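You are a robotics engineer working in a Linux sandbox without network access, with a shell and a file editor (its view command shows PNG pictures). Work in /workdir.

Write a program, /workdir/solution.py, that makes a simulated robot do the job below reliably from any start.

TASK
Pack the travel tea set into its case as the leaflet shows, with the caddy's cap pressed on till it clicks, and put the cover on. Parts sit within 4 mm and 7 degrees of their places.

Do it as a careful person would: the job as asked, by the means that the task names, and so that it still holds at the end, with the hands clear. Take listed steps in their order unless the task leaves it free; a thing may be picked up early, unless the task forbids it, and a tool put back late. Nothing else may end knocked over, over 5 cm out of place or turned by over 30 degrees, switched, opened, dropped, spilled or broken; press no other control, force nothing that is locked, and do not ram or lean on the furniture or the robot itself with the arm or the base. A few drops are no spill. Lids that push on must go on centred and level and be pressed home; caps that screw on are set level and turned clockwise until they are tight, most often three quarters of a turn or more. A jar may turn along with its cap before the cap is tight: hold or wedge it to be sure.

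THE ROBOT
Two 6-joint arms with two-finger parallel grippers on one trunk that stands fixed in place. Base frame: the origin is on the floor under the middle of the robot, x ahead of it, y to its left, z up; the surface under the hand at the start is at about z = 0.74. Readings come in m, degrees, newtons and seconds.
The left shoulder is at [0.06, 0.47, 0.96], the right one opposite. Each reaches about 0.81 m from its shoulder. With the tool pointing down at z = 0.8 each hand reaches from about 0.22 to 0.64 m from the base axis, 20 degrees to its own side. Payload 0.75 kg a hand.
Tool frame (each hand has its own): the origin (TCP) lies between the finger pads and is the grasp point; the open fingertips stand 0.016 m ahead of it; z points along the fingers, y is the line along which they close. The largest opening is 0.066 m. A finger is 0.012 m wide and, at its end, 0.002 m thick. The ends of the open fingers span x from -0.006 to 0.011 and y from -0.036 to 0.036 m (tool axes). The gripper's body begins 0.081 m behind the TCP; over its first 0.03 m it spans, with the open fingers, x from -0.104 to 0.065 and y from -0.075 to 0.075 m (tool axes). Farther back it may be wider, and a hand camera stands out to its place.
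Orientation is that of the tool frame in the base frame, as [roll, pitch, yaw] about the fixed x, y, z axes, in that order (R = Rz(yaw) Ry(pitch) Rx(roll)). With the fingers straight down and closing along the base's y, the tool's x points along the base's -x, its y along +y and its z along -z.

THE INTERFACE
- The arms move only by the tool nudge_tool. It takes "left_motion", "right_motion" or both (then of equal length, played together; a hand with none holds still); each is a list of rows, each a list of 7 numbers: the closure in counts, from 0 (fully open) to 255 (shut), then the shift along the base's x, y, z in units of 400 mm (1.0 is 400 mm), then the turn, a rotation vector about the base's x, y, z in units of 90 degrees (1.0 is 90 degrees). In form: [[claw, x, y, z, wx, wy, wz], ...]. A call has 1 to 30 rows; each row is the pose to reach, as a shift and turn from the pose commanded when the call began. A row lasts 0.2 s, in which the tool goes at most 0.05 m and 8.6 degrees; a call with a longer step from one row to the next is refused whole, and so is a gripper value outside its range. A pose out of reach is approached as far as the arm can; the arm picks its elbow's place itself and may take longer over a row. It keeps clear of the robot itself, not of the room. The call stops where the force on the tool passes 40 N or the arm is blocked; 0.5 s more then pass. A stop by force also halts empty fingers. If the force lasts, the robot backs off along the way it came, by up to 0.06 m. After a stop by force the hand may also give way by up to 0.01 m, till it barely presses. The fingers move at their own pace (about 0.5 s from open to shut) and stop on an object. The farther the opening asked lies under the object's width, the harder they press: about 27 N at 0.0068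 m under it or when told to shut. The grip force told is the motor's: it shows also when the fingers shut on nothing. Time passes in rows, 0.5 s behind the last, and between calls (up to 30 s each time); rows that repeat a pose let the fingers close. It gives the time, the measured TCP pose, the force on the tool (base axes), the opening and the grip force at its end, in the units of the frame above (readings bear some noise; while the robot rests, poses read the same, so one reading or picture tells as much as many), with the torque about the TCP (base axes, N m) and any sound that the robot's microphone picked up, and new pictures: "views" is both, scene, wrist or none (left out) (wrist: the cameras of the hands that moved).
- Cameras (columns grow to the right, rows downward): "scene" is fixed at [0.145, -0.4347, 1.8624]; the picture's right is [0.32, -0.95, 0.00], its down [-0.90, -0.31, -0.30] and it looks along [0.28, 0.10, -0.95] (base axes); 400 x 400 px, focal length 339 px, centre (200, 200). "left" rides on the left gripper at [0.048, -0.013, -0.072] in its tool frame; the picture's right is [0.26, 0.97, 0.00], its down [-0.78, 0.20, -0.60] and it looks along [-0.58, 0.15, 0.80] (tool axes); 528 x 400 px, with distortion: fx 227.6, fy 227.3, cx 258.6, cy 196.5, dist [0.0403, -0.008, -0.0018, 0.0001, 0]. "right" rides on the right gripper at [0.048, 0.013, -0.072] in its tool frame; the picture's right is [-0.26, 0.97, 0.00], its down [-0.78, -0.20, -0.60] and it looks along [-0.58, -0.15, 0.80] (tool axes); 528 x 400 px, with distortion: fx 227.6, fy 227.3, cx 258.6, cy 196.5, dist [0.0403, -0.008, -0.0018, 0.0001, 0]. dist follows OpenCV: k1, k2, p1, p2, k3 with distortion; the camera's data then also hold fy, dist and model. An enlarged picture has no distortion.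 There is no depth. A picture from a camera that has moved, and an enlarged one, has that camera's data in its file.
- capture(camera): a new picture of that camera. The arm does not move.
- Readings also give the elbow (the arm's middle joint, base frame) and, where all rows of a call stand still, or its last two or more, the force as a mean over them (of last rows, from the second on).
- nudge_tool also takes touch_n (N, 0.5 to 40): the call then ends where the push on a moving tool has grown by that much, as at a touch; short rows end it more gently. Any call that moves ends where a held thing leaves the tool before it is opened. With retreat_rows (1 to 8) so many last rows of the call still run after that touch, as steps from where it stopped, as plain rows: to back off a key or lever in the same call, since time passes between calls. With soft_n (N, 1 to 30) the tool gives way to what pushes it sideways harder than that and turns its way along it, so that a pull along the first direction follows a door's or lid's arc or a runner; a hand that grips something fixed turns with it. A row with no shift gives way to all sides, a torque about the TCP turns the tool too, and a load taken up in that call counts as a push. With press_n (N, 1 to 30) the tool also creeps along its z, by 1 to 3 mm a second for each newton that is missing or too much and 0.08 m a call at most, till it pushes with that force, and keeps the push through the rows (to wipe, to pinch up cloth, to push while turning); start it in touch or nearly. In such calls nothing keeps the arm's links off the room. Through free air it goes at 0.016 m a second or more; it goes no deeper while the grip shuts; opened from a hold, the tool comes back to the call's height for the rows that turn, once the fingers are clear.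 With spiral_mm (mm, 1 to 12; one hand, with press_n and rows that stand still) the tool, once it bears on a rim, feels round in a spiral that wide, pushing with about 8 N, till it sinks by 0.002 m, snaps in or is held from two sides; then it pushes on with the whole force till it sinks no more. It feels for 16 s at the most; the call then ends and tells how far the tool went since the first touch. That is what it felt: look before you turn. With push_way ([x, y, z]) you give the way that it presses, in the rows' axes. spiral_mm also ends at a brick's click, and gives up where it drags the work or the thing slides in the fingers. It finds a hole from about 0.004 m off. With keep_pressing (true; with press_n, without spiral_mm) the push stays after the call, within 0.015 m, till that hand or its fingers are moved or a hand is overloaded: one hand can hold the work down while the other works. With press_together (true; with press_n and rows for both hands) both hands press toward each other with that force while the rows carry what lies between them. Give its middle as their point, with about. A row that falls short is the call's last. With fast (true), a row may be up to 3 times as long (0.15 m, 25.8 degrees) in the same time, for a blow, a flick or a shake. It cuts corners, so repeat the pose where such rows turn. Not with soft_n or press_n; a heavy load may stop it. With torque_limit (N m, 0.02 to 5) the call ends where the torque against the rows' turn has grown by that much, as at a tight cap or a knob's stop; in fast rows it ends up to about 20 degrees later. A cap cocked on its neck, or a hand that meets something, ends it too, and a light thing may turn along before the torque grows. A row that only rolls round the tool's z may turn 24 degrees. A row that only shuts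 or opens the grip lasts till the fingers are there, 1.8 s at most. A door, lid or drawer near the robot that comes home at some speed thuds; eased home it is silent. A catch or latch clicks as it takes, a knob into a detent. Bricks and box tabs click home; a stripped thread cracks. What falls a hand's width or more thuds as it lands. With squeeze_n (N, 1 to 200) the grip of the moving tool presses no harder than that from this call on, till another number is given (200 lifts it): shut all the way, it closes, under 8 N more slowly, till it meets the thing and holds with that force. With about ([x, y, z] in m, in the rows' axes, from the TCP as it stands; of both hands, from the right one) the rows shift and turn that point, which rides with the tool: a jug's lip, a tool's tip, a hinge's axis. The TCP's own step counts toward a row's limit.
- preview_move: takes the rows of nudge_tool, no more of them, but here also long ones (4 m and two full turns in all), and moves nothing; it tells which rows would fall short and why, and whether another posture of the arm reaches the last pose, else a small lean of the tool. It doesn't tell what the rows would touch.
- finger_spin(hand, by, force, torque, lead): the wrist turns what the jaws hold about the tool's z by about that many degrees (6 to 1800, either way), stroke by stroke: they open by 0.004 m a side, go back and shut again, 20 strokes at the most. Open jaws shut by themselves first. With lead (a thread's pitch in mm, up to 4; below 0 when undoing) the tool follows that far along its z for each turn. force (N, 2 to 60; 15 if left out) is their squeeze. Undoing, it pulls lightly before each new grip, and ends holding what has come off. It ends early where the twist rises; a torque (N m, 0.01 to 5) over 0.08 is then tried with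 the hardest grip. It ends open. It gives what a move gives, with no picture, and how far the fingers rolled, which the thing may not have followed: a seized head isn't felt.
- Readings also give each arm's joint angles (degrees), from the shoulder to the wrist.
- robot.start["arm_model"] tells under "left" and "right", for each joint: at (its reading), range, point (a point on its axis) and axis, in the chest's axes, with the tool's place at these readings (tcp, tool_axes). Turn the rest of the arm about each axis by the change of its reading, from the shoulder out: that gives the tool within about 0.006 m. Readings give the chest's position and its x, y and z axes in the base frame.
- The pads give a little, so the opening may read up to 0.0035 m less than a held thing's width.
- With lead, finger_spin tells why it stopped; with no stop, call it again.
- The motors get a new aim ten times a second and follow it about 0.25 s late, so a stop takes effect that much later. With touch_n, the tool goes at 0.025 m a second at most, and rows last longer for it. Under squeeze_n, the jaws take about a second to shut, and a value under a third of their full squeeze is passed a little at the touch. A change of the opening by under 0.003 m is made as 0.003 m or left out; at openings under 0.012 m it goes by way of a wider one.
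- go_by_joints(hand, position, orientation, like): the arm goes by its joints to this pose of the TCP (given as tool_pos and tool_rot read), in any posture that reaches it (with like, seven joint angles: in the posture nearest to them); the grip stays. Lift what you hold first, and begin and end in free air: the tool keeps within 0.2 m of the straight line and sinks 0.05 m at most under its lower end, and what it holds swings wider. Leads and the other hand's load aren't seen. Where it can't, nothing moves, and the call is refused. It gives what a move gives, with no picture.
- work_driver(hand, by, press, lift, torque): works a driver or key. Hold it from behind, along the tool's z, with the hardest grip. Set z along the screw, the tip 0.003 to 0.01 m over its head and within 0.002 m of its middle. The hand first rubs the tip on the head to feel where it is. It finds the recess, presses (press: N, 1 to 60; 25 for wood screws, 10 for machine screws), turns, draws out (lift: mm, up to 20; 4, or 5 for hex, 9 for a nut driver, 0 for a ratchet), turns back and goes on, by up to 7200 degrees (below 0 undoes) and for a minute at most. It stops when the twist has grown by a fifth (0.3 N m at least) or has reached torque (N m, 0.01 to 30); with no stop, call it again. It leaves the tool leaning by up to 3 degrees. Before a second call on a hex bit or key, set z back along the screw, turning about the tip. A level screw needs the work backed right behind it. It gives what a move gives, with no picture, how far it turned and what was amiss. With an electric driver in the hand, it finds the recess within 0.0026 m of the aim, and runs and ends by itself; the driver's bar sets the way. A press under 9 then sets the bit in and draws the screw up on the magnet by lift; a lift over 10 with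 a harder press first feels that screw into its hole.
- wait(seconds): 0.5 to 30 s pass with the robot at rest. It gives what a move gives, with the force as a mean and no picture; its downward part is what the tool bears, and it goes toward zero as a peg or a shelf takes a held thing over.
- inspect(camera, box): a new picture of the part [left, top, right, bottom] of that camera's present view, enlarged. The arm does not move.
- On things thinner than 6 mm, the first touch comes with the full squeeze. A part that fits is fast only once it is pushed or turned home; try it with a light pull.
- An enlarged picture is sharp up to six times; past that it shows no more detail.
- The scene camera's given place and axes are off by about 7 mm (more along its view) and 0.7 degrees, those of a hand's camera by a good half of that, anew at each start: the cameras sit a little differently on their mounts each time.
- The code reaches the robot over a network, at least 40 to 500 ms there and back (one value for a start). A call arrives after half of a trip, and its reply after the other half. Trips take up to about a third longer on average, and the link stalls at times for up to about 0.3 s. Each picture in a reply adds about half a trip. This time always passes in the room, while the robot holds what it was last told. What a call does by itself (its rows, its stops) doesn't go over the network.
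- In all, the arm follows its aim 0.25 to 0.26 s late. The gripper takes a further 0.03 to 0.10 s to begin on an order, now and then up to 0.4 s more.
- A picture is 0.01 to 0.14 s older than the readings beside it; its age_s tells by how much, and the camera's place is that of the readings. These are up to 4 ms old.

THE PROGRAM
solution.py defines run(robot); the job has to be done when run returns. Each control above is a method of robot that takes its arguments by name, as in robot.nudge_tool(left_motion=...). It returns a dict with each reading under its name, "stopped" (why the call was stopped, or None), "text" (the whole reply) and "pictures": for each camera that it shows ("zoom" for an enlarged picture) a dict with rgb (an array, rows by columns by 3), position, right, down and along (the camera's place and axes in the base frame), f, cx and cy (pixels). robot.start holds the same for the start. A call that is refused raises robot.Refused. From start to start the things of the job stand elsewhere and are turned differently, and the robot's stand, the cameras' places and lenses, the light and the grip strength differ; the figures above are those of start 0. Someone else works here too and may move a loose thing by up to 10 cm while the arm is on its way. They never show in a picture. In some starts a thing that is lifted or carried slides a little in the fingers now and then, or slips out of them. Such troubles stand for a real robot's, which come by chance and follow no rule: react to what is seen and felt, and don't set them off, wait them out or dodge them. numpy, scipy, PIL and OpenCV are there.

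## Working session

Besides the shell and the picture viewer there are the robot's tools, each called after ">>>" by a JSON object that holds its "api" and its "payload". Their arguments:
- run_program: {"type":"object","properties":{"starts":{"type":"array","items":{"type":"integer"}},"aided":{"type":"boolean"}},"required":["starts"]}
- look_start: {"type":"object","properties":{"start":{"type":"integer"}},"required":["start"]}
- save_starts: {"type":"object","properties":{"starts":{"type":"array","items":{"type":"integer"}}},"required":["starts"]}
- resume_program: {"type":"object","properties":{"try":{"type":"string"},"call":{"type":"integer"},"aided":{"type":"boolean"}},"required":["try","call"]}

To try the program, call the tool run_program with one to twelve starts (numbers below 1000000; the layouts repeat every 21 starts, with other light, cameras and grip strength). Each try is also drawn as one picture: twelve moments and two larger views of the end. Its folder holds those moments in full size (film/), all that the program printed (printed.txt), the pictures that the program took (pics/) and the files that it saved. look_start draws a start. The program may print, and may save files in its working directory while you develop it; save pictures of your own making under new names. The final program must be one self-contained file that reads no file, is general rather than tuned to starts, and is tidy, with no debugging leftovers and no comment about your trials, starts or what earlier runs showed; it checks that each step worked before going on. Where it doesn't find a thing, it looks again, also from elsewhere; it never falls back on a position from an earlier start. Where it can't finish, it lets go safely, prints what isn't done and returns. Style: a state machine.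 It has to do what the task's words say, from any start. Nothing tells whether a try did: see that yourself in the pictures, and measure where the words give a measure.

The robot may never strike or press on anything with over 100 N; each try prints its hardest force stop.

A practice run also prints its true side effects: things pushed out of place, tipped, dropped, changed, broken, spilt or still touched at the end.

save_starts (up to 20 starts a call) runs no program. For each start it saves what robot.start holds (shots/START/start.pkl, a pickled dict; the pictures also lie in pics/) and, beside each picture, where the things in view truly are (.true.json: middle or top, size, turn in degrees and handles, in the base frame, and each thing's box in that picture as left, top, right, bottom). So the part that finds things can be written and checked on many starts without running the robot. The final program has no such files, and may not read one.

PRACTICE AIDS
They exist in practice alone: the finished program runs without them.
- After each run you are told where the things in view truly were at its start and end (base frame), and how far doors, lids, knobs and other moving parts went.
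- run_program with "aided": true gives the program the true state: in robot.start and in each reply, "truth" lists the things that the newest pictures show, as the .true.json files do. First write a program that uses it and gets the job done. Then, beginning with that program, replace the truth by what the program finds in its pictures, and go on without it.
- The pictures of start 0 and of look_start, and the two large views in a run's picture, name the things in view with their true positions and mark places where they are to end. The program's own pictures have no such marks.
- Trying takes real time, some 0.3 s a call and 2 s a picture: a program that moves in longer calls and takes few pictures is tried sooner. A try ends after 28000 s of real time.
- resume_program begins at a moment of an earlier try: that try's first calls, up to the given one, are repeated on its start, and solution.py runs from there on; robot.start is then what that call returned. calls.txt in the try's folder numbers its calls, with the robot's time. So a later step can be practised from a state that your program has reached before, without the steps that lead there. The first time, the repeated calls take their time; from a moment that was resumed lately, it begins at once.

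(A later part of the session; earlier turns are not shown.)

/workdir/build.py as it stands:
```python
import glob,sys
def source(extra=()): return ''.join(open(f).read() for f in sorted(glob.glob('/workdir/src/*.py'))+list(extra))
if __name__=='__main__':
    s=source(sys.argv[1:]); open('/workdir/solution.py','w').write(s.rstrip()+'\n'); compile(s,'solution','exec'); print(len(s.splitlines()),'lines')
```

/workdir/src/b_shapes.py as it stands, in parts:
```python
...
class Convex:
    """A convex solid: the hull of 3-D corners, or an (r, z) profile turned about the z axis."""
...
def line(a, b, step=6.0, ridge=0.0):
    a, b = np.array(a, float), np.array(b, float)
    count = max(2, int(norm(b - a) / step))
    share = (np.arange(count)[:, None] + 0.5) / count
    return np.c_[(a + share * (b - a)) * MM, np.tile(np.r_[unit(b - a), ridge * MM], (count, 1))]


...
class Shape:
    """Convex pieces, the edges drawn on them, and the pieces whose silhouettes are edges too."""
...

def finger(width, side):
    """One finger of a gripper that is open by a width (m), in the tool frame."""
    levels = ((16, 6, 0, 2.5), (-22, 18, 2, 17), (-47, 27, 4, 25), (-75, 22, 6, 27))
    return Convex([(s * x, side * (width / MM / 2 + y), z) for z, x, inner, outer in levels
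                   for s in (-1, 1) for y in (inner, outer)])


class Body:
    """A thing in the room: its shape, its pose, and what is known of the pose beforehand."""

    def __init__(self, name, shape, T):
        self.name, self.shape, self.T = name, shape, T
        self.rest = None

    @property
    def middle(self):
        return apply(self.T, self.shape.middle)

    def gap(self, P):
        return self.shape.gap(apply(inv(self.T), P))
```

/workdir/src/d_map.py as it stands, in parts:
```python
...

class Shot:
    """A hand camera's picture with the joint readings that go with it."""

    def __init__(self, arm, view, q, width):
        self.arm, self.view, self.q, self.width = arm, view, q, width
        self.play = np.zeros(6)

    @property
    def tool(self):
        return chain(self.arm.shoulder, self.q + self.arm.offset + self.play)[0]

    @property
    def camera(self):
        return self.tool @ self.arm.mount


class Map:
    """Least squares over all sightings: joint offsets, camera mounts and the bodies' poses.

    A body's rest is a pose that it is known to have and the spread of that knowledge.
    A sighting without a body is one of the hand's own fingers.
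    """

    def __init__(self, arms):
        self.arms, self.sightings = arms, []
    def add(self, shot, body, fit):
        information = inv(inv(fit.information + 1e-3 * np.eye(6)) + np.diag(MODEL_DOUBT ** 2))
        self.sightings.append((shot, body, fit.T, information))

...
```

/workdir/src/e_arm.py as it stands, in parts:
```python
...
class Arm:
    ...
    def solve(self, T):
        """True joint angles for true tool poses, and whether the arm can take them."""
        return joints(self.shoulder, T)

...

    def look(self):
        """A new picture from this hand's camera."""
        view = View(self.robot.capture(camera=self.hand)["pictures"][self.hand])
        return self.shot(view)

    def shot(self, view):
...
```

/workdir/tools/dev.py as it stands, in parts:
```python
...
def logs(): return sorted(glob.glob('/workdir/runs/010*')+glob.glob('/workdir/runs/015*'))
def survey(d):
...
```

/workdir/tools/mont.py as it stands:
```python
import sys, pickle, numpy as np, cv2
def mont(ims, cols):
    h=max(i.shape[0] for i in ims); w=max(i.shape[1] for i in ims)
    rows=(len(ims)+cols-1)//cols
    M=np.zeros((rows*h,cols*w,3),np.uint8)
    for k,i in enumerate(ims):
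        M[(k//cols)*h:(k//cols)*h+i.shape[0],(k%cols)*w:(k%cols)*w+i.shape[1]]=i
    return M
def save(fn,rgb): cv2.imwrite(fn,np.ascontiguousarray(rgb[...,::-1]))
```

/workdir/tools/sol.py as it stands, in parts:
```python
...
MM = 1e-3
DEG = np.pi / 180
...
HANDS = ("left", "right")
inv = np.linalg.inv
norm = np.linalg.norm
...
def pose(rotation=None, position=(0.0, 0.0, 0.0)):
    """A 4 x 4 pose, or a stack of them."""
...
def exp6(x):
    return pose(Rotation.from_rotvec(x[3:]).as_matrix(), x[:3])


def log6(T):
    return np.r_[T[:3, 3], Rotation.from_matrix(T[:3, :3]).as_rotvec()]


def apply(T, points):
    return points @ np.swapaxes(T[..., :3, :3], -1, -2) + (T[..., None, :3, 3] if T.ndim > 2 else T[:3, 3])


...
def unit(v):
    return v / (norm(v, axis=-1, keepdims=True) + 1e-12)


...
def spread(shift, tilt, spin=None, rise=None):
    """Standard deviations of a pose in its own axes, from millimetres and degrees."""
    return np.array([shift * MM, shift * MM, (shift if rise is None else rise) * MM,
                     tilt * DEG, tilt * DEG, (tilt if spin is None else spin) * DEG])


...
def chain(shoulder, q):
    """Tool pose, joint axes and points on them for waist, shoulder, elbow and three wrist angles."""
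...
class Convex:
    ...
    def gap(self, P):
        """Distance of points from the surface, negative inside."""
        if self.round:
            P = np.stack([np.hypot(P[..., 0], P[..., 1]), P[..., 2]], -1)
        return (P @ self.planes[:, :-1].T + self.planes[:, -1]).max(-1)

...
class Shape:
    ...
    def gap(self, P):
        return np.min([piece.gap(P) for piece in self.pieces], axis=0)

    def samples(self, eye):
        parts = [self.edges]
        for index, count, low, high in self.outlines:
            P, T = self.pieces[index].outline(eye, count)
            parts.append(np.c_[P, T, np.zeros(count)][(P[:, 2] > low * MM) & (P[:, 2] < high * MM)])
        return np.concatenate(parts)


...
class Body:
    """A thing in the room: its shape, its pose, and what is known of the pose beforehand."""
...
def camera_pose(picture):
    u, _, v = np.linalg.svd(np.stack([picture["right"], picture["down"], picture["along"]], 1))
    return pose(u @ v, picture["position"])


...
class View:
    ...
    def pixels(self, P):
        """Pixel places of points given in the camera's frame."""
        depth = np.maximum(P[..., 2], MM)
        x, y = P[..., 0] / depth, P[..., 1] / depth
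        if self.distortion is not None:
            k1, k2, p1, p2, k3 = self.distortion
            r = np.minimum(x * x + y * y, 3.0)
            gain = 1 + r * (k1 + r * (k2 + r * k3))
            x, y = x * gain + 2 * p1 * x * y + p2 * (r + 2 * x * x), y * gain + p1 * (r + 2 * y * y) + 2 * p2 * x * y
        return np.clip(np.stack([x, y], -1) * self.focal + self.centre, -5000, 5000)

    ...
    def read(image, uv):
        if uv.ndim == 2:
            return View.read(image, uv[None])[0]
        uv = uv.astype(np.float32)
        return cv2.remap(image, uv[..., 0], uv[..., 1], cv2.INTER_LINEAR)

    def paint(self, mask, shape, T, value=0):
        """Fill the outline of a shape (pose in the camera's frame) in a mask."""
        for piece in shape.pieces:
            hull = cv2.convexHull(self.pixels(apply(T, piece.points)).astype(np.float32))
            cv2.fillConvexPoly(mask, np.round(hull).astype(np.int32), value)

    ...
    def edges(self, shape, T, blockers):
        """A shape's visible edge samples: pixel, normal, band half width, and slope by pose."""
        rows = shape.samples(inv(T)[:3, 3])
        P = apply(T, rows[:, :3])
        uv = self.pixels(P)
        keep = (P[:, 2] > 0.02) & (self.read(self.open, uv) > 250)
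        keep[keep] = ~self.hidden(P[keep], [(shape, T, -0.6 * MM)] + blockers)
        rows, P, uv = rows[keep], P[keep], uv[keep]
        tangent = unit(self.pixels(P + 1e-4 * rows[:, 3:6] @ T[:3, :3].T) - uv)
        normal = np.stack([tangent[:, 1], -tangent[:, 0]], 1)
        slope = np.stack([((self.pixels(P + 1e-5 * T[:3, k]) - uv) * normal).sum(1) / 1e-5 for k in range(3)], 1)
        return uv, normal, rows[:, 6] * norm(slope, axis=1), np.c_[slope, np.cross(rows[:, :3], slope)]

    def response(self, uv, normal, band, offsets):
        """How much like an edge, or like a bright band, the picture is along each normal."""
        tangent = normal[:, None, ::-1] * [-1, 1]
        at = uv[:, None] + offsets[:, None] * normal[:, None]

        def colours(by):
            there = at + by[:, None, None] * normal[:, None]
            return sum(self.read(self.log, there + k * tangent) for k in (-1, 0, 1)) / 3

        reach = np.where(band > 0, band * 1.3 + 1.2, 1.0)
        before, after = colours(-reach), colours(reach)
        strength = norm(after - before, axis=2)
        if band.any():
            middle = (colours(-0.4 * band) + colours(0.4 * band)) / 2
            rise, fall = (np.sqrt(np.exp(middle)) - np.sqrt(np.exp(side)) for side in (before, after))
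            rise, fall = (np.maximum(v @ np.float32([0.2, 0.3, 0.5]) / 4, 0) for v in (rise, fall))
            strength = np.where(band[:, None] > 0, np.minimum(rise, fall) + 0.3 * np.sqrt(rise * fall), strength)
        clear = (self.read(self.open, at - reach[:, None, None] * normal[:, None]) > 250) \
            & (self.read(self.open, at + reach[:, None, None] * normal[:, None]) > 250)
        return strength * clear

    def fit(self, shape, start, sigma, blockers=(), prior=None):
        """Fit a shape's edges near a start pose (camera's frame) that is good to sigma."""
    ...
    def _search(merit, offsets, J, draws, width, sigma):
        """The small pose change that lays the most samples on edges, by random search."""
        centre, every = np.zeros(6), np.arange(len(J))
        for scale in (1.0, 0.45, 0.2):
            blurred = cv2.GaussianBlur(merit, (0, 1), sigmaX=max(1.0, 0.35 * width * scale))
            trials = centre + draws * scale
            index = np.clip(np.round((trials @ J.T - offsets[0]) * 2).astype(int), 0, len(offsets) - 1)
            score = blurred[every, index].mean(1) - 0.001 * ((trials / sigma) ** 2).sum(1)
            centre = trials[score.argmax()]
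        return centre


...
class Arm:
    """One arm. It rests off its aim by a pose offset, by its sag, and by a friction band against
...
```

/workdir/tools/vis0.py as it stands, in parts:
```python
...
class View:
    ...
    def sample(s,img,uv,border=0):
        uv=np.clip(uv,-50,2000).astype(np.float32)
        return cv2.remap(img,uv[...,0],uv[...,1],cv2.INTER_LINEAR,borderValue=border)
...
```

View /workdir/out/m1.png

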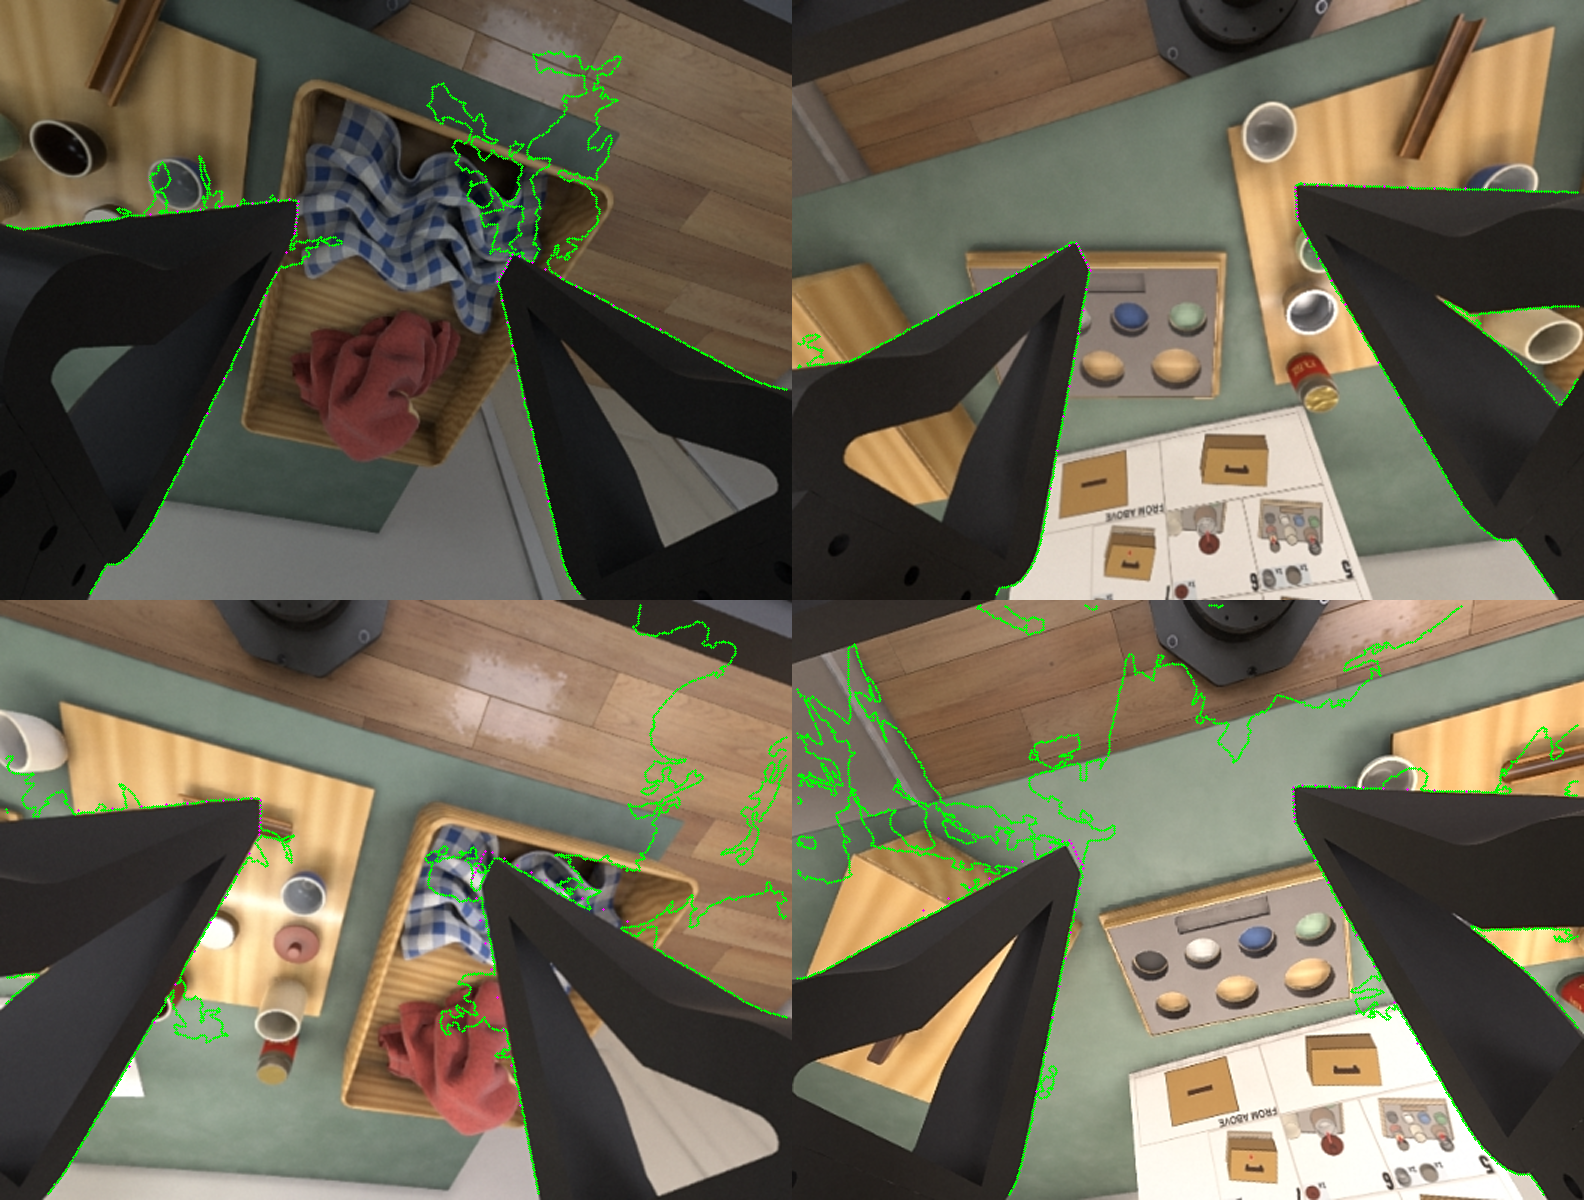

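```bash
cd /workdir/tools; python - <<'EOF'
from dev import *
F=pickle.load(open('../out/fing.pkl','rb'))
for h in HANDS:
    Y=np.array([v for k,v in F.items() if k[1]==h]); print(h,(Y[:,:3]*1e3).T.round(1), (Y[:,:3]*1e3).mean(0))
for d in logs()[:4]:
    arms,shots,tr=survey(d)
    for h in HANDS: print(h,arms[h].given_mount[:3,3]*1e3,arms[h].given_mount[:3,2].round(3),arms[h].shoulder)
EOF
```

```text
left [[-5.  -2.3  1.   3.1  3.6 -2.3 -0.6  0.7 -3.3 -1.5 -1.9  2.7  0.8 -3.1  0.4 -1.3]
 [ 2.1 -0.5  4.4  3.1 -1.8  0.5 -1.1 -0.6 -0.1  2.   1.2  3.3  1.2  3.3  1.9  2.2]
 [-2.2 -1.6 -4.2 -0.1  7.3 -1.1  5.1  6.6 -5.1  4.3  2.8 -1.2  5.6  0.8  6.2  5.9]] [-0.56  1.32  1.82]
right [[ -2.6  -2.3   2.5  -0.3  -3.5   1.9   4.7   4.6   1.1   0.7   0.6   0.1   2.1   3.3   2.7   1.4]
 [  5.    0.1  -0.2   4.8   2.1   0.4  -1.8   7.8  -0.2   3.3   3.   -1.8   1.5  -0.9   2.9   8.8]
 [ -0.4  -1.8   2.2   1.5   4.9   2.1  10.9  -5.8  16.1   1.2   2.9  -0.9   2.7 -13.8   6.1  -8.8]] [1.05 2.19 1.2 ]
left [ 48.7  -12.92 -71.92] [-0.58  0.15  0.8 ] [0.06 0.47 0.96]
right [ 48.42  13.72 -72.9 ] [-0.58 -0.15  0.8 ] [ 0.06 -0.47  0.96]
left [ 48.42 -12.43 -72.28] [-0.58  0.15  0.8 ] [0.06 0.47 0.96]
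right [ 47.77  12.43 -72.96] [-0.58 -0.15  0.8 ] [ 0.06 -0.47  0.96]
left [ 48.28 -11.96 -72.32] [-0.58  0.15  0.8 ] [0.06 0.47 0.96]
right [ 47.42  12.1  -72.99] [-0.58 -0.15  0.8 ] [ 0.06 -0.47  0.96]
left [ 47.56 -12.41 -71.87] [-0.58  0.15  0.8 ] [0.06 0.47 0.96]
right [ 48.96  12.   -73.22] [-0.58 -0.15  0.8 ] [ 0.06 -0.47  0.96]
```

```bash
cd /workdir/tools; python - <<'EOF'
from dev import *
for d in logs()[:5]:
    log=pickle.load(open(d+'/log.pkl','rb'))
    class R: start=log[0]['out']
    for h in HANDS:
        a=Arm(R,h); E=[]
        for e in log[1:]:
            if e['name']=='nudge_tool': a.reply=e['out']
            if e['name']=='capture' and e['args']['camera']==h:
                E.append(log6(inv(a.given_mount)@inv(a.reading)@camera_pose(e['out']['pictures'][h]))*np.r_[[1e3]*3,[1/DEG]*3]); k=e['out']
        print(h,a.given_mount[:3,3]*1e3,np.mean(E,0),np.std(E,0))
print(k.keys(),k['text'],{a:b for a,b in k['pictures'][h].items() if a!='rgb'})
EOF
```

```text
left [ 48.7  -12.92 -71.92] [-0.24  0.33 -0.23 -0.02  0.04 -0.02] [0.23 0.3  0.33 0.02 0.04 0.03]
right [ 48.42  13.72 -72.9 ] [-0.42  0.36  0.14 -0.05  0.04  0.08] [0.34 0.41 0.52 0.03 0.07 0.07]
left [ 48.42 -12.43 -72.28] [-0.21 -0.28 -0.08 -0.04 -0.   -0.02] [0.21 0.23 0.11 0.02 0.03 0.01]
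right [ 47.77  12.43 -72.96] [ 0.16 -0.22 -0.03 -0.04  0.03  0.02] [0.49 0.29 0.26 0.04 0.02 0.03]
left [ 48.28 -11.96 -72.32] [-0.39 -0.48 -0.24  0.    0.03  0.03] [0.51 0.33 0.25 0.05 0.04 0.03]
right [ 47.42  12.1  -72.99] [-0.05 -0.26 -0.34  0.02 -0.01 -0.02] [0.63 0.52 0.24 0.05 0.03 0.04]
left [ 47.56 -12.41 -71.87] [ 0.04 -0.02 -0.51  0.07 -0.01 -0.02] [0.32 0.35 0.23 0.08 0.06 0.03]
right [ 48.96  12.   -73.22] [ 0.24 -0.23  0.09 -0.03  0.04 -0.02] [0.65 0.55 0.32 0.08 0.04 0.05]
left [ 47.81 -12.6  -72.22] [ 0.14 -0.13 -0.02 -0.04 -0.01  0.01] [0.36 0.39 0.13 0.04 0.03 0.04]
right [ 48.65  12.   -73.13] [ 0.34 -0.4   0.06  0.08  0.   -0.02] [0.5  0.44 0.3  0.04 0.05 0.03]
dict_keys(['stopped', 'text', 'taken', 'truth', 'pictures']) taken {'position': array([ 0.44, -0.56,  1.11]), 'right': array([ 0.56,  0.82, -0.07]), 'down': array([ 0.78, -0.5 ,  0.38]), 'along': array([ 0.28, -0.27, -0.92]), 'f': 227.6, 'cx': 258.6, 'cy': 196.5, 'fy': 227.3, 'dist': array([ 0.04, -0.01, -0.  ,  0.  ,  0.  ]), 'model': 'radial', 'age_s': 0.078}
```

```bash
cd /workdir; python - <<'EOF'
import re
s=open('src/b_shapes.py').read()
a=s.index('def finger('); b=s.index('class Body')
s=s[:a]+'''PAD_X, TIP = 2.4, 17.0


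def fingers(width):
    """Both fingers of a gripper that is open by a width (m), in the tool frame."""
    def corner(x, y, z):
        return PAD_X + x, side * (width / MM / 2 + y), z

    pieces, edges = [], []
    for side in (-1, 1):
        pieces.append(Convex([corner(s * x, y, z) for s in (-1, 1) for x, y, z in (
            (5.1, 0, TIP), (5.1, 2.5, TIP), (13.5, 17.5, -21), (27, 6, -47), (19, 25, -47), (22, 8, -75), (20, 27, -75))]))
        edges += [line(corner(4, 0, TIP), corner(-4, 0, TIP), 1.0), line(corner(5.1, 2.5, TIP), corner(13.45, 17.5, -21), 2.5),
                  line(corner(-5.1, 0, TIP), corner(-24.85, 5.5, -41), 3.5)]
    return Shape(pieces, edges)


'''+s[b:]
open('src/b_shapes.py','w').write(s)
EOF
cd tools; cat > t4.py <<'EOF'
from dev import *
F=pickle.load(open('../out/fing.pkl','rb')); out={}
for d in logs():
    arms,shots,tr=survey(d)
    for h in HANDS:
        a=arms[h]; X=[]; o=[]; t0=time.time()
        for s in shots:
            if s.arm is not a: continue
            sh=fingers(s.width); f=s.view.fit(sh,inv(a.given_mount),spread(4.5,.45))
            X.append(np.r_[log6(inv(a.given_mount)@inv(f.T))*np.r_[[1e3]*3,[1/DEG]*3],f.support,f.count])
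            m=np.zeros_like(s.view.open); s.view.paint(m,sh,f.T,255); fin=cv2.erode(m,np.ones((9,9)))>0; m=cv2.dilate(m,np.ones((9,9)))
            g=np.stack(np.meshgrid(np.arange(.28,.85,.005),np.arange(-.8,.7,.005),[.74]),-1).reshape(-1,3)
            P=apply(inv(s.view.T),g); uv=s.view.pixels(P); ok=(P[:,2]>.05)&(uv>0).all(1)&(uv<[527,399]).all(1); uv=uv[ok].astype(int); uv=uv[m[uv[:,1],uv[:,0]]==0]
            I=np.log(cv2.GaussianBlur(s.view.rgb.astype(np.float32),(0,0),1.5)+4); L=I[uv[:,1],uv[:,0]]
            fc=np.median(I[fin]-I[fin][:,1:2],0)[[0,2]]
            c=L[:,[0,2]]-L[:,[1]]; mm=np.array([-.12,-.13])
            for it in range(6):
                w=(norm(c-mm,axis=1)<(.12 if it<2 else .04)); mm=np.median(c[w],0)
            o.append(np.r_[mm,np.exp(np.median(L[w,1])),w.mean(),fc,np.exp(np.median(I[fin][:,1]))])
        X=np.array(X); o=np.array(o); print(d[-2:],h[0],np.median(X,0).round(1),X[:,:3].std(0).round(1),X[:,6].min().round(2),(F[d[-2:],h][:3]*1e3).round(1),'|',o[:,:2].mean(0),o[:,:2].std(0).max().round(2),o[:,4:6].mean(0),(o[:,2]/o[:,6]).round(1)[:4])
print(time.time()-t0)
EOF
python t4.py | sed 's/  */ /g; s/\[ /[/g'
```

```text
21 l [-3.9 0.3 -3.3 0.1 -0.4 -0. 1. 72. ] [0.1 0.2 0.1] 0.94 [-5. 2.1 -2.2] | [-0.14 -0.1 ] 0.01 [0.01 -0.03] [3.1 3.2 3.2 3. ]
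21 r [-3.5 3.4 -1.7 -0. 0.3 0.4 1. 69. ] [0.2 0.1 0.1] 0.95 [-2.6 5. -0.4] | [-0.07 -0.14] 0.0 [0.08 -0.08] [3.1 3.1 3.2 3.3]
22 l [-1.7 -2.4 -2.8 -0.3 -0.1 -0.3 1. 75. ] [0.2 0.1 0.1] 0.93 [-2.3 -0.5 -1.6] | [-0.11 -0.13] 0.0 [0.03 -0.06] [2.9 2.9 3.1 2.9]
22 r [-3.1 -1.8 -2.7 0. 0.1 0.4 1. 75. ] [0.2 0.1 0.1] 0.95 [-2.3 0.1 -1.8] | [-0.09 -0.14] 0.01 [0.06 -0.08] [3.1 3.5 3.4 3.5]
23 l [2.3 -1.9 -0.7 0.1 0. -0.2 1. 75. ] [0.1 0.1 0.1] 0.92 [1. 4.4 -4.2] | [-0.1 -0.1] 0.01 [0.05 -0.03] [2.9 3.1 2.9 3.2]
23 r [1.8 -1.8 1. 0.1 -0. 0.1 1. 72. ] [0.2 0.1 0.1] 0.95 [2.5 -0.2 2.2] | [-0.07 -0.13] 0.0 [0.08 -0.07] [3.1 3.2 3.2 3.3]
24 l [2.6 -3.1 3.2 -0.2 -0.1 -0.2 0.9 76. ] [0.2 0.2 0.1] 0.91 [3.1 3.1 -0.1] | [-0.08 -0.12] 0.01 [0.06 -0.03] [2.9 2.9 2.8 2.6]
24 r [0.1 2. 1.9 0.1 0.2 0.2 1. 70. ] [0.1 0.1 0. ] 0.95 [-0.3 4.8 1.5] | [-0.06 -0.13] 0.01 [0.09 -0.07] [3.4 3.6 3.4 3.4]
25 l [3. -4.1 6.6 0.2 0.4 0. 0.9 76. ] [0.1 0.1 0. ] 0.88 [3.6 -1.8 7.3] | [-0.08 -0.13] 0.01 [0.07 -0.05] [2.8 2.8 3. 2.6]
25 r [-3.8 -1. 6. -0.2 -0. 0.5 0.9 75. ] [0.2 0.1 0.1] 0.93 [-3.5 2.1 4.9] | [-0.07 -0.13] 0.01 [0.07 -0.07] [3. 3.5 3.3 3.3]
26 l [-2. -1.5 -2.1 0.1 0.4 0.4 1. 72. ] [0.2 0.1 0.1] 0.95 [-2.3 0.5 -1.1] | [-0.05 -0.15] 0.0 [0.1 -0.08] [2.8 2.8 3. 2.8]
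26 r [1.1 -1.9 1.9 -0.4 0.3 0.2 0.9 72. ] [0.3 0.1 0.1] 0.91 [1.9 0.4 2.1] | [-0.06 -0.17] 0.0 [0.09 -0.1 ] [3.2 3.4 3.2 3.3]
27 l [0.2 -3.1 4. -0.1 -0.1 -0.2 1. 73. ] [0.2 0.1 0.1] 0.93 [-0.6 -1.1 5.1] | [-0.03 -0.17] 0.0 [0.12 -0.1 ] [3. 2.9 3.2 2.8]
27 r [3.7 -3.7 10. -0.2 0.1 -0.2 0.9 72. ] [0.3 0.1 0.1] 0.9 [4.7 -1.8 10.9] | [-0.04 -0.18] 0.01 [0.11 -0.12] [3.3 3.6 3.3 3.5]
28 l [0.9 -2.7 5.6 -0.2 -0.2 0.3 0.9 72. ] [0.1 0.1 0.1] 0.92 [0.7 -0.6 6.6] | [-0.12 -0.13] 0.0 [0.02 -0.04] [2.6 2.4 2.8 2.8]
28 r [-1.5 3.5 7.6 -0.1 0.1 0.2 0.8 57.5] [3.8 2.3 8.8] 0.5 [4.6 7.8 -5.8] | [-0.07 -0.19] 0.0 [0.08 -0.13] [2.6 3.2 3. 2.9]
29 l [-2.5 -1.7 -6.5 -0.2 -0.2 0.2 1. 75. ] [0.2 0.1 0.1] 0.93 [-3.3 -0.1 -5.1] | [-0.06 -0.12] 0.01 [0.09 -0.06] [2.9 3. 3. 3.2]
29 r [-4.3 -0.1 5.6 0.1 -0.1 0.1 1. 75. ] [0.1 0.1 0. ] 0.96 [1.1 -0.2 16.1] | [-0.07 -0.14] 0.0 [0.08 -0.08] [2.9 3.5 3.5 3.3]
30 l [-0.5 -0.2 3.6 0.1 0. 0.2 0.9 72. ] [0.1 0.1 0. ] 0.92 [-1.5 2. 4.3] | [-0.08 -0.13] 0.0 [0.06 -0.06] [3. 3. 3.2 2.8]
30 r [-0.7 0. 2.7 -0.5 0.3 0.1 1. 71. ] [0.2 0.1 0.1] 0.96 [0.7 3.3 1.2] | [-0.11 -0.11] 0.0 [0.03 -0.05] [3.4 3.8 3.4 3.6]
31 l [-1. -0.6 1.9 -0. -0.1 0.4 0.9 72. ] [0.2 0.1 0.1] 0.89 [-1.9 1.2 2.8] | [-0.04 -0.15] 0.01 [0.11 -0.08] [2.9 3.1 3.2 2.7]
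31 r [0.2 0.3 4.8 -0.2 0.4 0. 1. 72. ] [0.2 0.1 0.1] 0.93 [0.6 3. 2.9] | [-0.06 -0.13] 0.01 [0.08 -0.07] [3.1 3.5 3.5 3.5]
32 l [3.6 1.4 -1.9 0.1 -0.2 -0.1 0.9 74. ] [0.3 0.3 0.2] 0.91 [2.7 3.3 -1.2] | [-0.09 -0.08] 0.01 [0.06 -0.01] [3. 3. 3.5 3.1]
32 r [-0.5 -3.7 -1.3 -0.2 -0.2 0.3 1. 76. ] [0.3 0.1 0.1] 0.94 [0.1 -1.8 -0.9] | [-0.12 -0.08] 0.01 [0.03 -0.02] [3.2 3.4 3.6 3.6]
33 l [0.9 -2.2 6.2 0.2 -0. -0.5 0.9 74. ] [0.2 0.1 0.1] 0.89 [0.8 1.2 5.6] | [-0.13 -0.08] 0.0 [0. -0.02] [2.7 2.8 3.1 3.1]
33 r [1.1 -0.1 1.8 0.2 0.3 -0.2 1. 71. ] [0.1 0.1 0.1] 0.96 [2.1 1.5 2.7] | [-0.05 -0.13] 0.0 [0.1 -0.08] [3.1 3.4 3.4 3.4]
35 l [-2. 1.3 0.1 0.1 -0.3 -0.1 1. 71. ] [0.2 0.1 0.1] 0.89 [-3.1 3.3 0.8] | [-0.11 -0.12] 0.0 [0.02 -0.05] [2.8 2.8 3. 2.8]
35 r [2. -2.5 -14.8 0.1 0.4 0.1 1. 75. ] [1.5 0.8 3.1] 0.8 [3.3 -0.9 -13.8] | [-0.11 -0.13] 0.0 [0.04 -0.08] [3.2 3.2 3.3 3.3]
37 l [1. 0.1 5. -0.1 0.2 -0.2 0.9 71. ] [0.1 0.1 0.1] 0.93 [0.4 1.9 6.2] | [-0.03 -0.16] 0.01 [0.12 -0.11] [2.8 3. 3.1 2.8]
37 r [2.3 2. 2.1 0.2 0.4 0.3 1. 71. ] [0.2 0.1 0. ] 0.94 [2.7 2.9 6.1] | [-0.05 -0.16] 0.0 [0.1 -0.12] [3.2 3.5 3.6 3.4]
40 l [-0.5 0.5 4.6 -0.1 -0.3 0.3 1. 71. ] [0.2 0.1 0.1] 0.93 [-1.3 2.2 5.9] | [-0.08 -0.16] 0.01 [0.06 -0.11] [2.9 2.9 3.2 2.7]
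40 r [-1.9 4.4 -0.8 -0.2 0.1 0.1 1. 64. ] [0.1 0.1 0. ] 0.95 [1.4 8.8 -8.8] | [-0.1 -0.15] 0.01 [0.04 -0.12] [3.3 3.7 3.5 3.5]
0.3519883155822754
```

```bash
cd /workdir
cat > src/c_view.py <<'EOF'
# ---------------------------------------------------------------- pictures and edge fitting

def camera_pose(picture):
    u, _, v = np.linalg.svd(np.stack([picture["right"], picture["down"], picture["along"]], 1))
    return pose(u @ v, picture["position"])


def read(image, uv):
    if uv.ndim == 2:
        return read(image, uv[None])[0]
    uv = uv.astype(np.float32)
    return cv2.remap(image, uv[..., 0], uv[..., 1], cv2.INTER_LINEAR)


class Shot:
    """A hand camera's picture, with the joint readings and the opening that go with it."""

    def __init__(self, arm, picture):
        self.arm, self.fingers, self.play = arm, fingers(arm.width), np.zeros(6)
        self.q = arm.solve(camera_pose(picture) @ inv(arm.given_mount))[0]
        self.focal = np.float32([picture["f"], picture["fy"]])
        self.centre = np.float32([picture["cx"], picture["cy"]]) - 0.5
        self.distortion = np.float32(picture["dist"])
        self.log = np.log(cv2.GaussianBlur(picture["rgb"].astype(np.float32), (0, 0), 0.7) + 12)
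        self.open = np.zeros(self.log.shape[:2], np.uint8)
        self.open[2:-2, 2:-2] = 255
        self.white = np.zeros(3, np.float32)

    @property
    def tool(self):
        return chain(self.arm.shoulder, self.q + self.arm.offset + self.play)[0]

    @property
    def camera(self):
        return self.tool @ self.arm.mount

    def mask_fingers(self):
        """Leave out the pixels that the fingers hide, and take their grey as the colour reference."""
        mask = np.zeros_like(self.open)
        for piece in self.fingers.pieces:
            hull = cv2.convexHull(self.pixels(apply(inv(self.arm.mount), piece.points)).astype(np.float32))
            cv2.fillConvexPoly(mask, np.round(hull).astype(np.int32), 255)
        inside = self.log[cv2.erode(mask, np.ones((9, 9))) > 0]
        self.white = np.median(inside[inside[:, 1] <= np.percentile(inside[:, 1], 75)] @ TINTS, axis=0)
        self.open[cv2.dilate(mask, np.ones((7, 7))) > 0] = 0

    def pixels(self, P):
        """Pixel places of points given in the camera's frame."""
        depth = np.maximum(P[..., 2], MM)
        x, y = np.clip(P[..., 0] / depth, -9, 9), np.clip(P[..., 1] / depth, -9, 9)
        k1, k2, p1, p2, k3 = self.distortion
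        r = np.minimum(x * x + y * y, 3.0)
        gain = 1 + r * (k1 + r * (k2 + r * k3)) + 2 * p1 * y + 2 * p2 * x
        return np.stack([x * gain + p2 * r, y * gain + p1 * r], -1) * self.focal + self.centre

    def shows(self, points):
        """Which points of the room lie in the open part of the picture."""
        uv = self.pixels(apply(inv(self.camera), points)).round().astype(int)
        return self.open[np.clip(uv[..., 1], 0, len(self.open) - 1), np.clip(uv[..., 0], 0, len(self.open[0]) - 1)] > 0

    def edges(self, shape, T, others):
        """A shape's visible edge samples: pixel, normal, band half width, and slope by pose."""
        camera = self.camera
        rows = shape.samples((inv(T) @ camera)[:3, 3])
        rows = rows[self.shows(apply(T, rows[:, :3]))]
        rows = rows[~hidden(camera[:3, 3], apply(T, rows[:, :3]), [Body("", shape, T)], -0.6 * MM)]
        rows = rows[~hidden(camera[:3, 3], apply(T, rows[:, :3]), others, 1.5 * MM)]
        T = inv(camera) @ T
        P = apply(T, rows[:, :3])
        uv = self.pixels(P)
        tangent = unit(self.pixels(P + 1e-4 * rows[:, 3:6] @ T[:3, :3].T) - uv)
        normal = np.stack([tangent[:, 1], -tangent[:, 0]], 1)
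        slope = np.stack([((self.pixels(P + 1e-5 * T[:3, k]) - uv) * normal).sum(1) / 1e-5 for k in range(3)], 1)
        return uv, normal, rows[:, 6] * norm(slope, axis=1), np.c_[slope, np.cross(rows[:, :3], slope)]

    def response(self, uv, normal, band, offsets):
        """How much like an edge, or like a bright band, the picture is along each normal."""
        tangent = normal[:, None, ::-1] * [-1, 1]
        at = uv[:, None] + offsets[:, None] * normal[:, None]

        def colours(by):
            there = at + by[:, None, None] * normal[:, None]
            return sum(read(self.log, there + k * tangent) for k in (-1, 0, 1)) / 3

        reach = np.where(band > 0, band * 1.3 + 1.2, 1.0)
        before, after = colours(-reach), colours(reach)
        strength = norm(after - before, axis=2)
        if band.any():
            middle = (colours(-0.4 * band) + colours(0.4 * band)) / 2
            rise, fall = (np.exp(middle / 2) - np.exp(side / 2) for side in (before, after))
            rise, fall = (np.maximum(v @ np.float32([0.2, 0.3, 0.5]) / 4, 0) for v in (rise, fall))
            strength = np.where(band[:, None] > 0, np.minimum(rise, fall) + 0.3 * np.sqrt(rise * fall), strength)
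        sides = reach[:, None, None] * normal[:, None]
        return strength * (read(self.open, at - sides) > 250) * (read(self.open, at + sides) > 250)


def hidden(eye, P, bodies, margin):
    """Which points lie behind any of the bodies, grown by a margin, as seen from an eye."""
    result = np.zeros(len(P), bool)
    far = norm(P - eye, axis=1)
    rays = (P - eye) / far[:, None]
    for body in bodies:
        middle = body.middle - eye
        nearest = rays @ middle
        half = np.sqrt(np.maximum((body.shape.size + 3 * MM) ** 2 - (middle @ middle - nearest ** 2), 0))
        end = np.minimum(nearest + half, far - (MM if margin < 0 else 5 * MM))
        some = np.flatnonzero((half > 0) & (end > nearest - half) & ~result)
        if len(some):
            at = end[some, None] - np.linspace(0, 1, 16) ** 1.7 * (end - nearest + half)[some, None]
            result[some] = body.gap(eye + rays[some, None] * at[..., None]).min(1) < margin
    return result


class Fit:
    """A shape's pose from the edges in some shots, searched within sigma of a start pose.

    information is the weight of the result and support the share of edges that agree with it.
    """

    DRAWS = np.random.default_rng(0).normal(size=(600, 6)) * np.linspace(0, 1.3, 600)[:, None] ** 0.5

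    def __init__(self, shots, shape, start, sigma, others=()):
        self.T, self.information, self.support, self.count = start, np.zeros((6, 6)), 0.0, 0
        for search in (2.2, 0.7, 0.0, 0.0):
            seen = [(shot, shot.edges(shape, self.T, others)) for shot in shots]
            seen = [(shot, edges) for shot, edges in seen if len(edges[0]) > 7]
            self.count = sum(len(edges[0]) for _, edges in seen)
            if self.count < 12:
                self.support = 0.0
                return
            J = np.concatenate([edges[3] for _, edges in seen])
            width = np.clip(search * np.percentile(norm(J * sigma, axis=1), 80), 3.0, 30.0)
            offsets = np.arange(-np.ceil(width) - 1, np.ceil(width) + 1.1, 0.5)
            strength = np.concatenate([shot.response(*edges[:3], offsets) for shot, edges in seen]).astype(np.float32)
            x = self._search(strength, offsets, J, sigma * search / 2.2) if width > 3.0 else np.zeros(6)
            self.T = self.T @ exp6(self._refine(strength, offsets, J, sigma, log6(inv(start) @ self.T), x))

    def _search(self, strength, offsets, J, sigma):
        """The small pose change that lays the most samples on edges, by random search."""
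        centre, every = np.zeros(6), np.arange(len(J))
        for scale in (1.0, 0.45, 0.2):
            merit = cv2.GaussianBlur(strength / (strength + 0.15), (0, 1), sigmaX=max(1.0, 0.33 * offsets[-1] * scale))
            trials = centre + self.DRAWS * sigma * scale
            index = np.clip(np.round((trials @ J.T - offsets[0]) * 2).astype(int), 0, len(offsets) - 1)
            centre = trials[(merit[every, index].mean(1) - 0.001 * ((trials / sigma) ** 2).sum(1)).argmax()]
        return centre

    def _refine(self, strength, offsets, J, sigma, strayed, x):
        """Robust least squares on the nearest strong edge of each sample."""
        a, b, c = strength[:, :-2], strength[:, 1:-1], strength[:, 2:]
        peak = np.where((b >= a) & (b > c) & (b > 0.04) & (a > 0) & (c > 0), b / (b + 0.15), 0.0)
        place = offsets[1:-1] + 0.25 * np.clip((a - c) / np.minimum(a - 2 * b + c, -1e-6), -1, 1)
        stiffness, every = np.diag(sigma ** -2.0), np.arange(len(J))
        for tolerance in np.geomspace(max(1.5, offsets[-1] / 5), 1.2, 5):
            miss = place - (J @ x)[:, None]
            best = (peak ** 2 * np.exp(-0.5 * (miss / (1.5 * tolerance)) ** 2)).argmax(1)
            miss, found = miss[every, best], peak[every, best]
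            weight = min(1.0, 60 / len(J)) / 0.5 ** 2 * found / (1 + (miss / tolerance) ** 2) ** 2
            self.information = J.T @ (J * weight[:, None])
            x = x + np.linalg.solve(self.information + stiffness, J.T @ (weight * miss) - stiffness @ (strayed + x))
        self.support = float(np.mean(np.minimum(found / 0.4, 1) * np.exp(-0.5 * miss ** 2)))
        return x


def likeness(shots, shape, poses, others=()):
    """For each pose, how well the colours in the shots agree with those of a shape (0 to 1)."""
    agreed, seen = np.zeros((2, len(shape.patches), len(poses)))
    for shot in shots:
        camera = shot.camera
        some = np.flatnonzero(shot.shows(apply(poses, shape.corners)).any(1))
        for chunk in np.array_split(some, len(some) // 4000 + 1) if len(some) else ():
            T = (inv(camera) @ poses[chunk]).astype(np.float32)
            for k, (points, normals, paints) in enumerate(shape.patches):
                P = apply(T, points)
                facing = -(P * (normals @ np.swapaxes(T[:, :3, :3], 1, 2))).sum(2) / norm(P, axis=2)
                uv = shot.pixels(P)
                weight = (read(shot.open, uv) > 250) * np.clip(3 * facing - 0.3, 0, 1) / (0.3 + P[..., 2].clip(0) ** 2 / 0.09)
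                if others:
                    room = apply(camera, P.reshape(-1, 3))
                    weight *= ~hidden(camera[:3, 3], room, others, 1.5 * MM).reshape(weight.shape)
                colour = read(shot.log, uv) @ TINTS - shot.white
                off = np.min([(((colour - PAINTS[p][:3]) / PAINTS[p][3:]) ** 2).sum(2) for p in paints], axis=0)
                agreed[k, chunk] += (weight / (1 + (off / 7) ** 3)).mean(1)
                seen[k, chunk] += weight.mean(1)
    return np.exp(np.log((agreed + 0.02) / (seen + 0.08) + 0.05).mean(0)) - 0.05


EOF
python - <<'EOF'
s=open('/workdir/src/d_map.py').read()
a=s.index('class Shot:'); b=s.index('class Map:')
s=s[:a]+s[b:]
s=s.replace("self.sightings.append((shot, body, fit.T, information))","self.sightings.append((shot, body, inv(shot.camera) @ fit.T, information))")
open('/workdir/src/d_map.py','w').write(s)
s=open('/workdir/src/e_arm.py').read()
a=s.index('    def look(self):')
s=s[:a]+'''    def look(self):
        return Shot(self, self.robot.capture(camera=self.hand)["pictures"][self.hand])


'''
open('/workdir/src/e_arm.py','w').write(s)
EOF
sed -i 's/shots.append(arms\[h\].shot(View(e\[.out.\]\[.pictures.\]\[h\])))/shots.append(Shot(arms[h],e["out"]["pictures"][h])); shots[-1].rgb=e["out"]["pictures"][h]["rgb"]/' tools/dev.py; tail -4 tools/dev.py
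python - <<'EOF'
import sys,glob; sys.path.insert(0,'/workdir/tools')
from mont import *
ims=[cv2.imread(f)[...,::-1] for f in sorted(glob.glob('/workdir/runs/015_start37/pics/*zoom.png'))]
print([i.shape for i in ims])
save('/workdir/out/m1.png',mont([cv2.resize(i,(400,400)) for i in ims],5))
EOF
```

```text
            for a in arms.values(): a.reply=e['out']
        if e['name']=='capture' and e['args']['camera'] in HANDS:
            h=e['args']['camera']; shots.append(Shot(arms[h],e["out"]["pictures"][h])); shots[-1].rgb=e["out"]["pictures"][h]["rgb"]
    return arms,shots,list(tr.values())
[(400, 400, 3), (400, 400, 3), (400, 400, 3), (400, 400, 3), (400, 400, 3), (400, 400, 3), (400, 400, 3), (400, 400, 3), (400, 400, 3), (400, 400, 3)]
```

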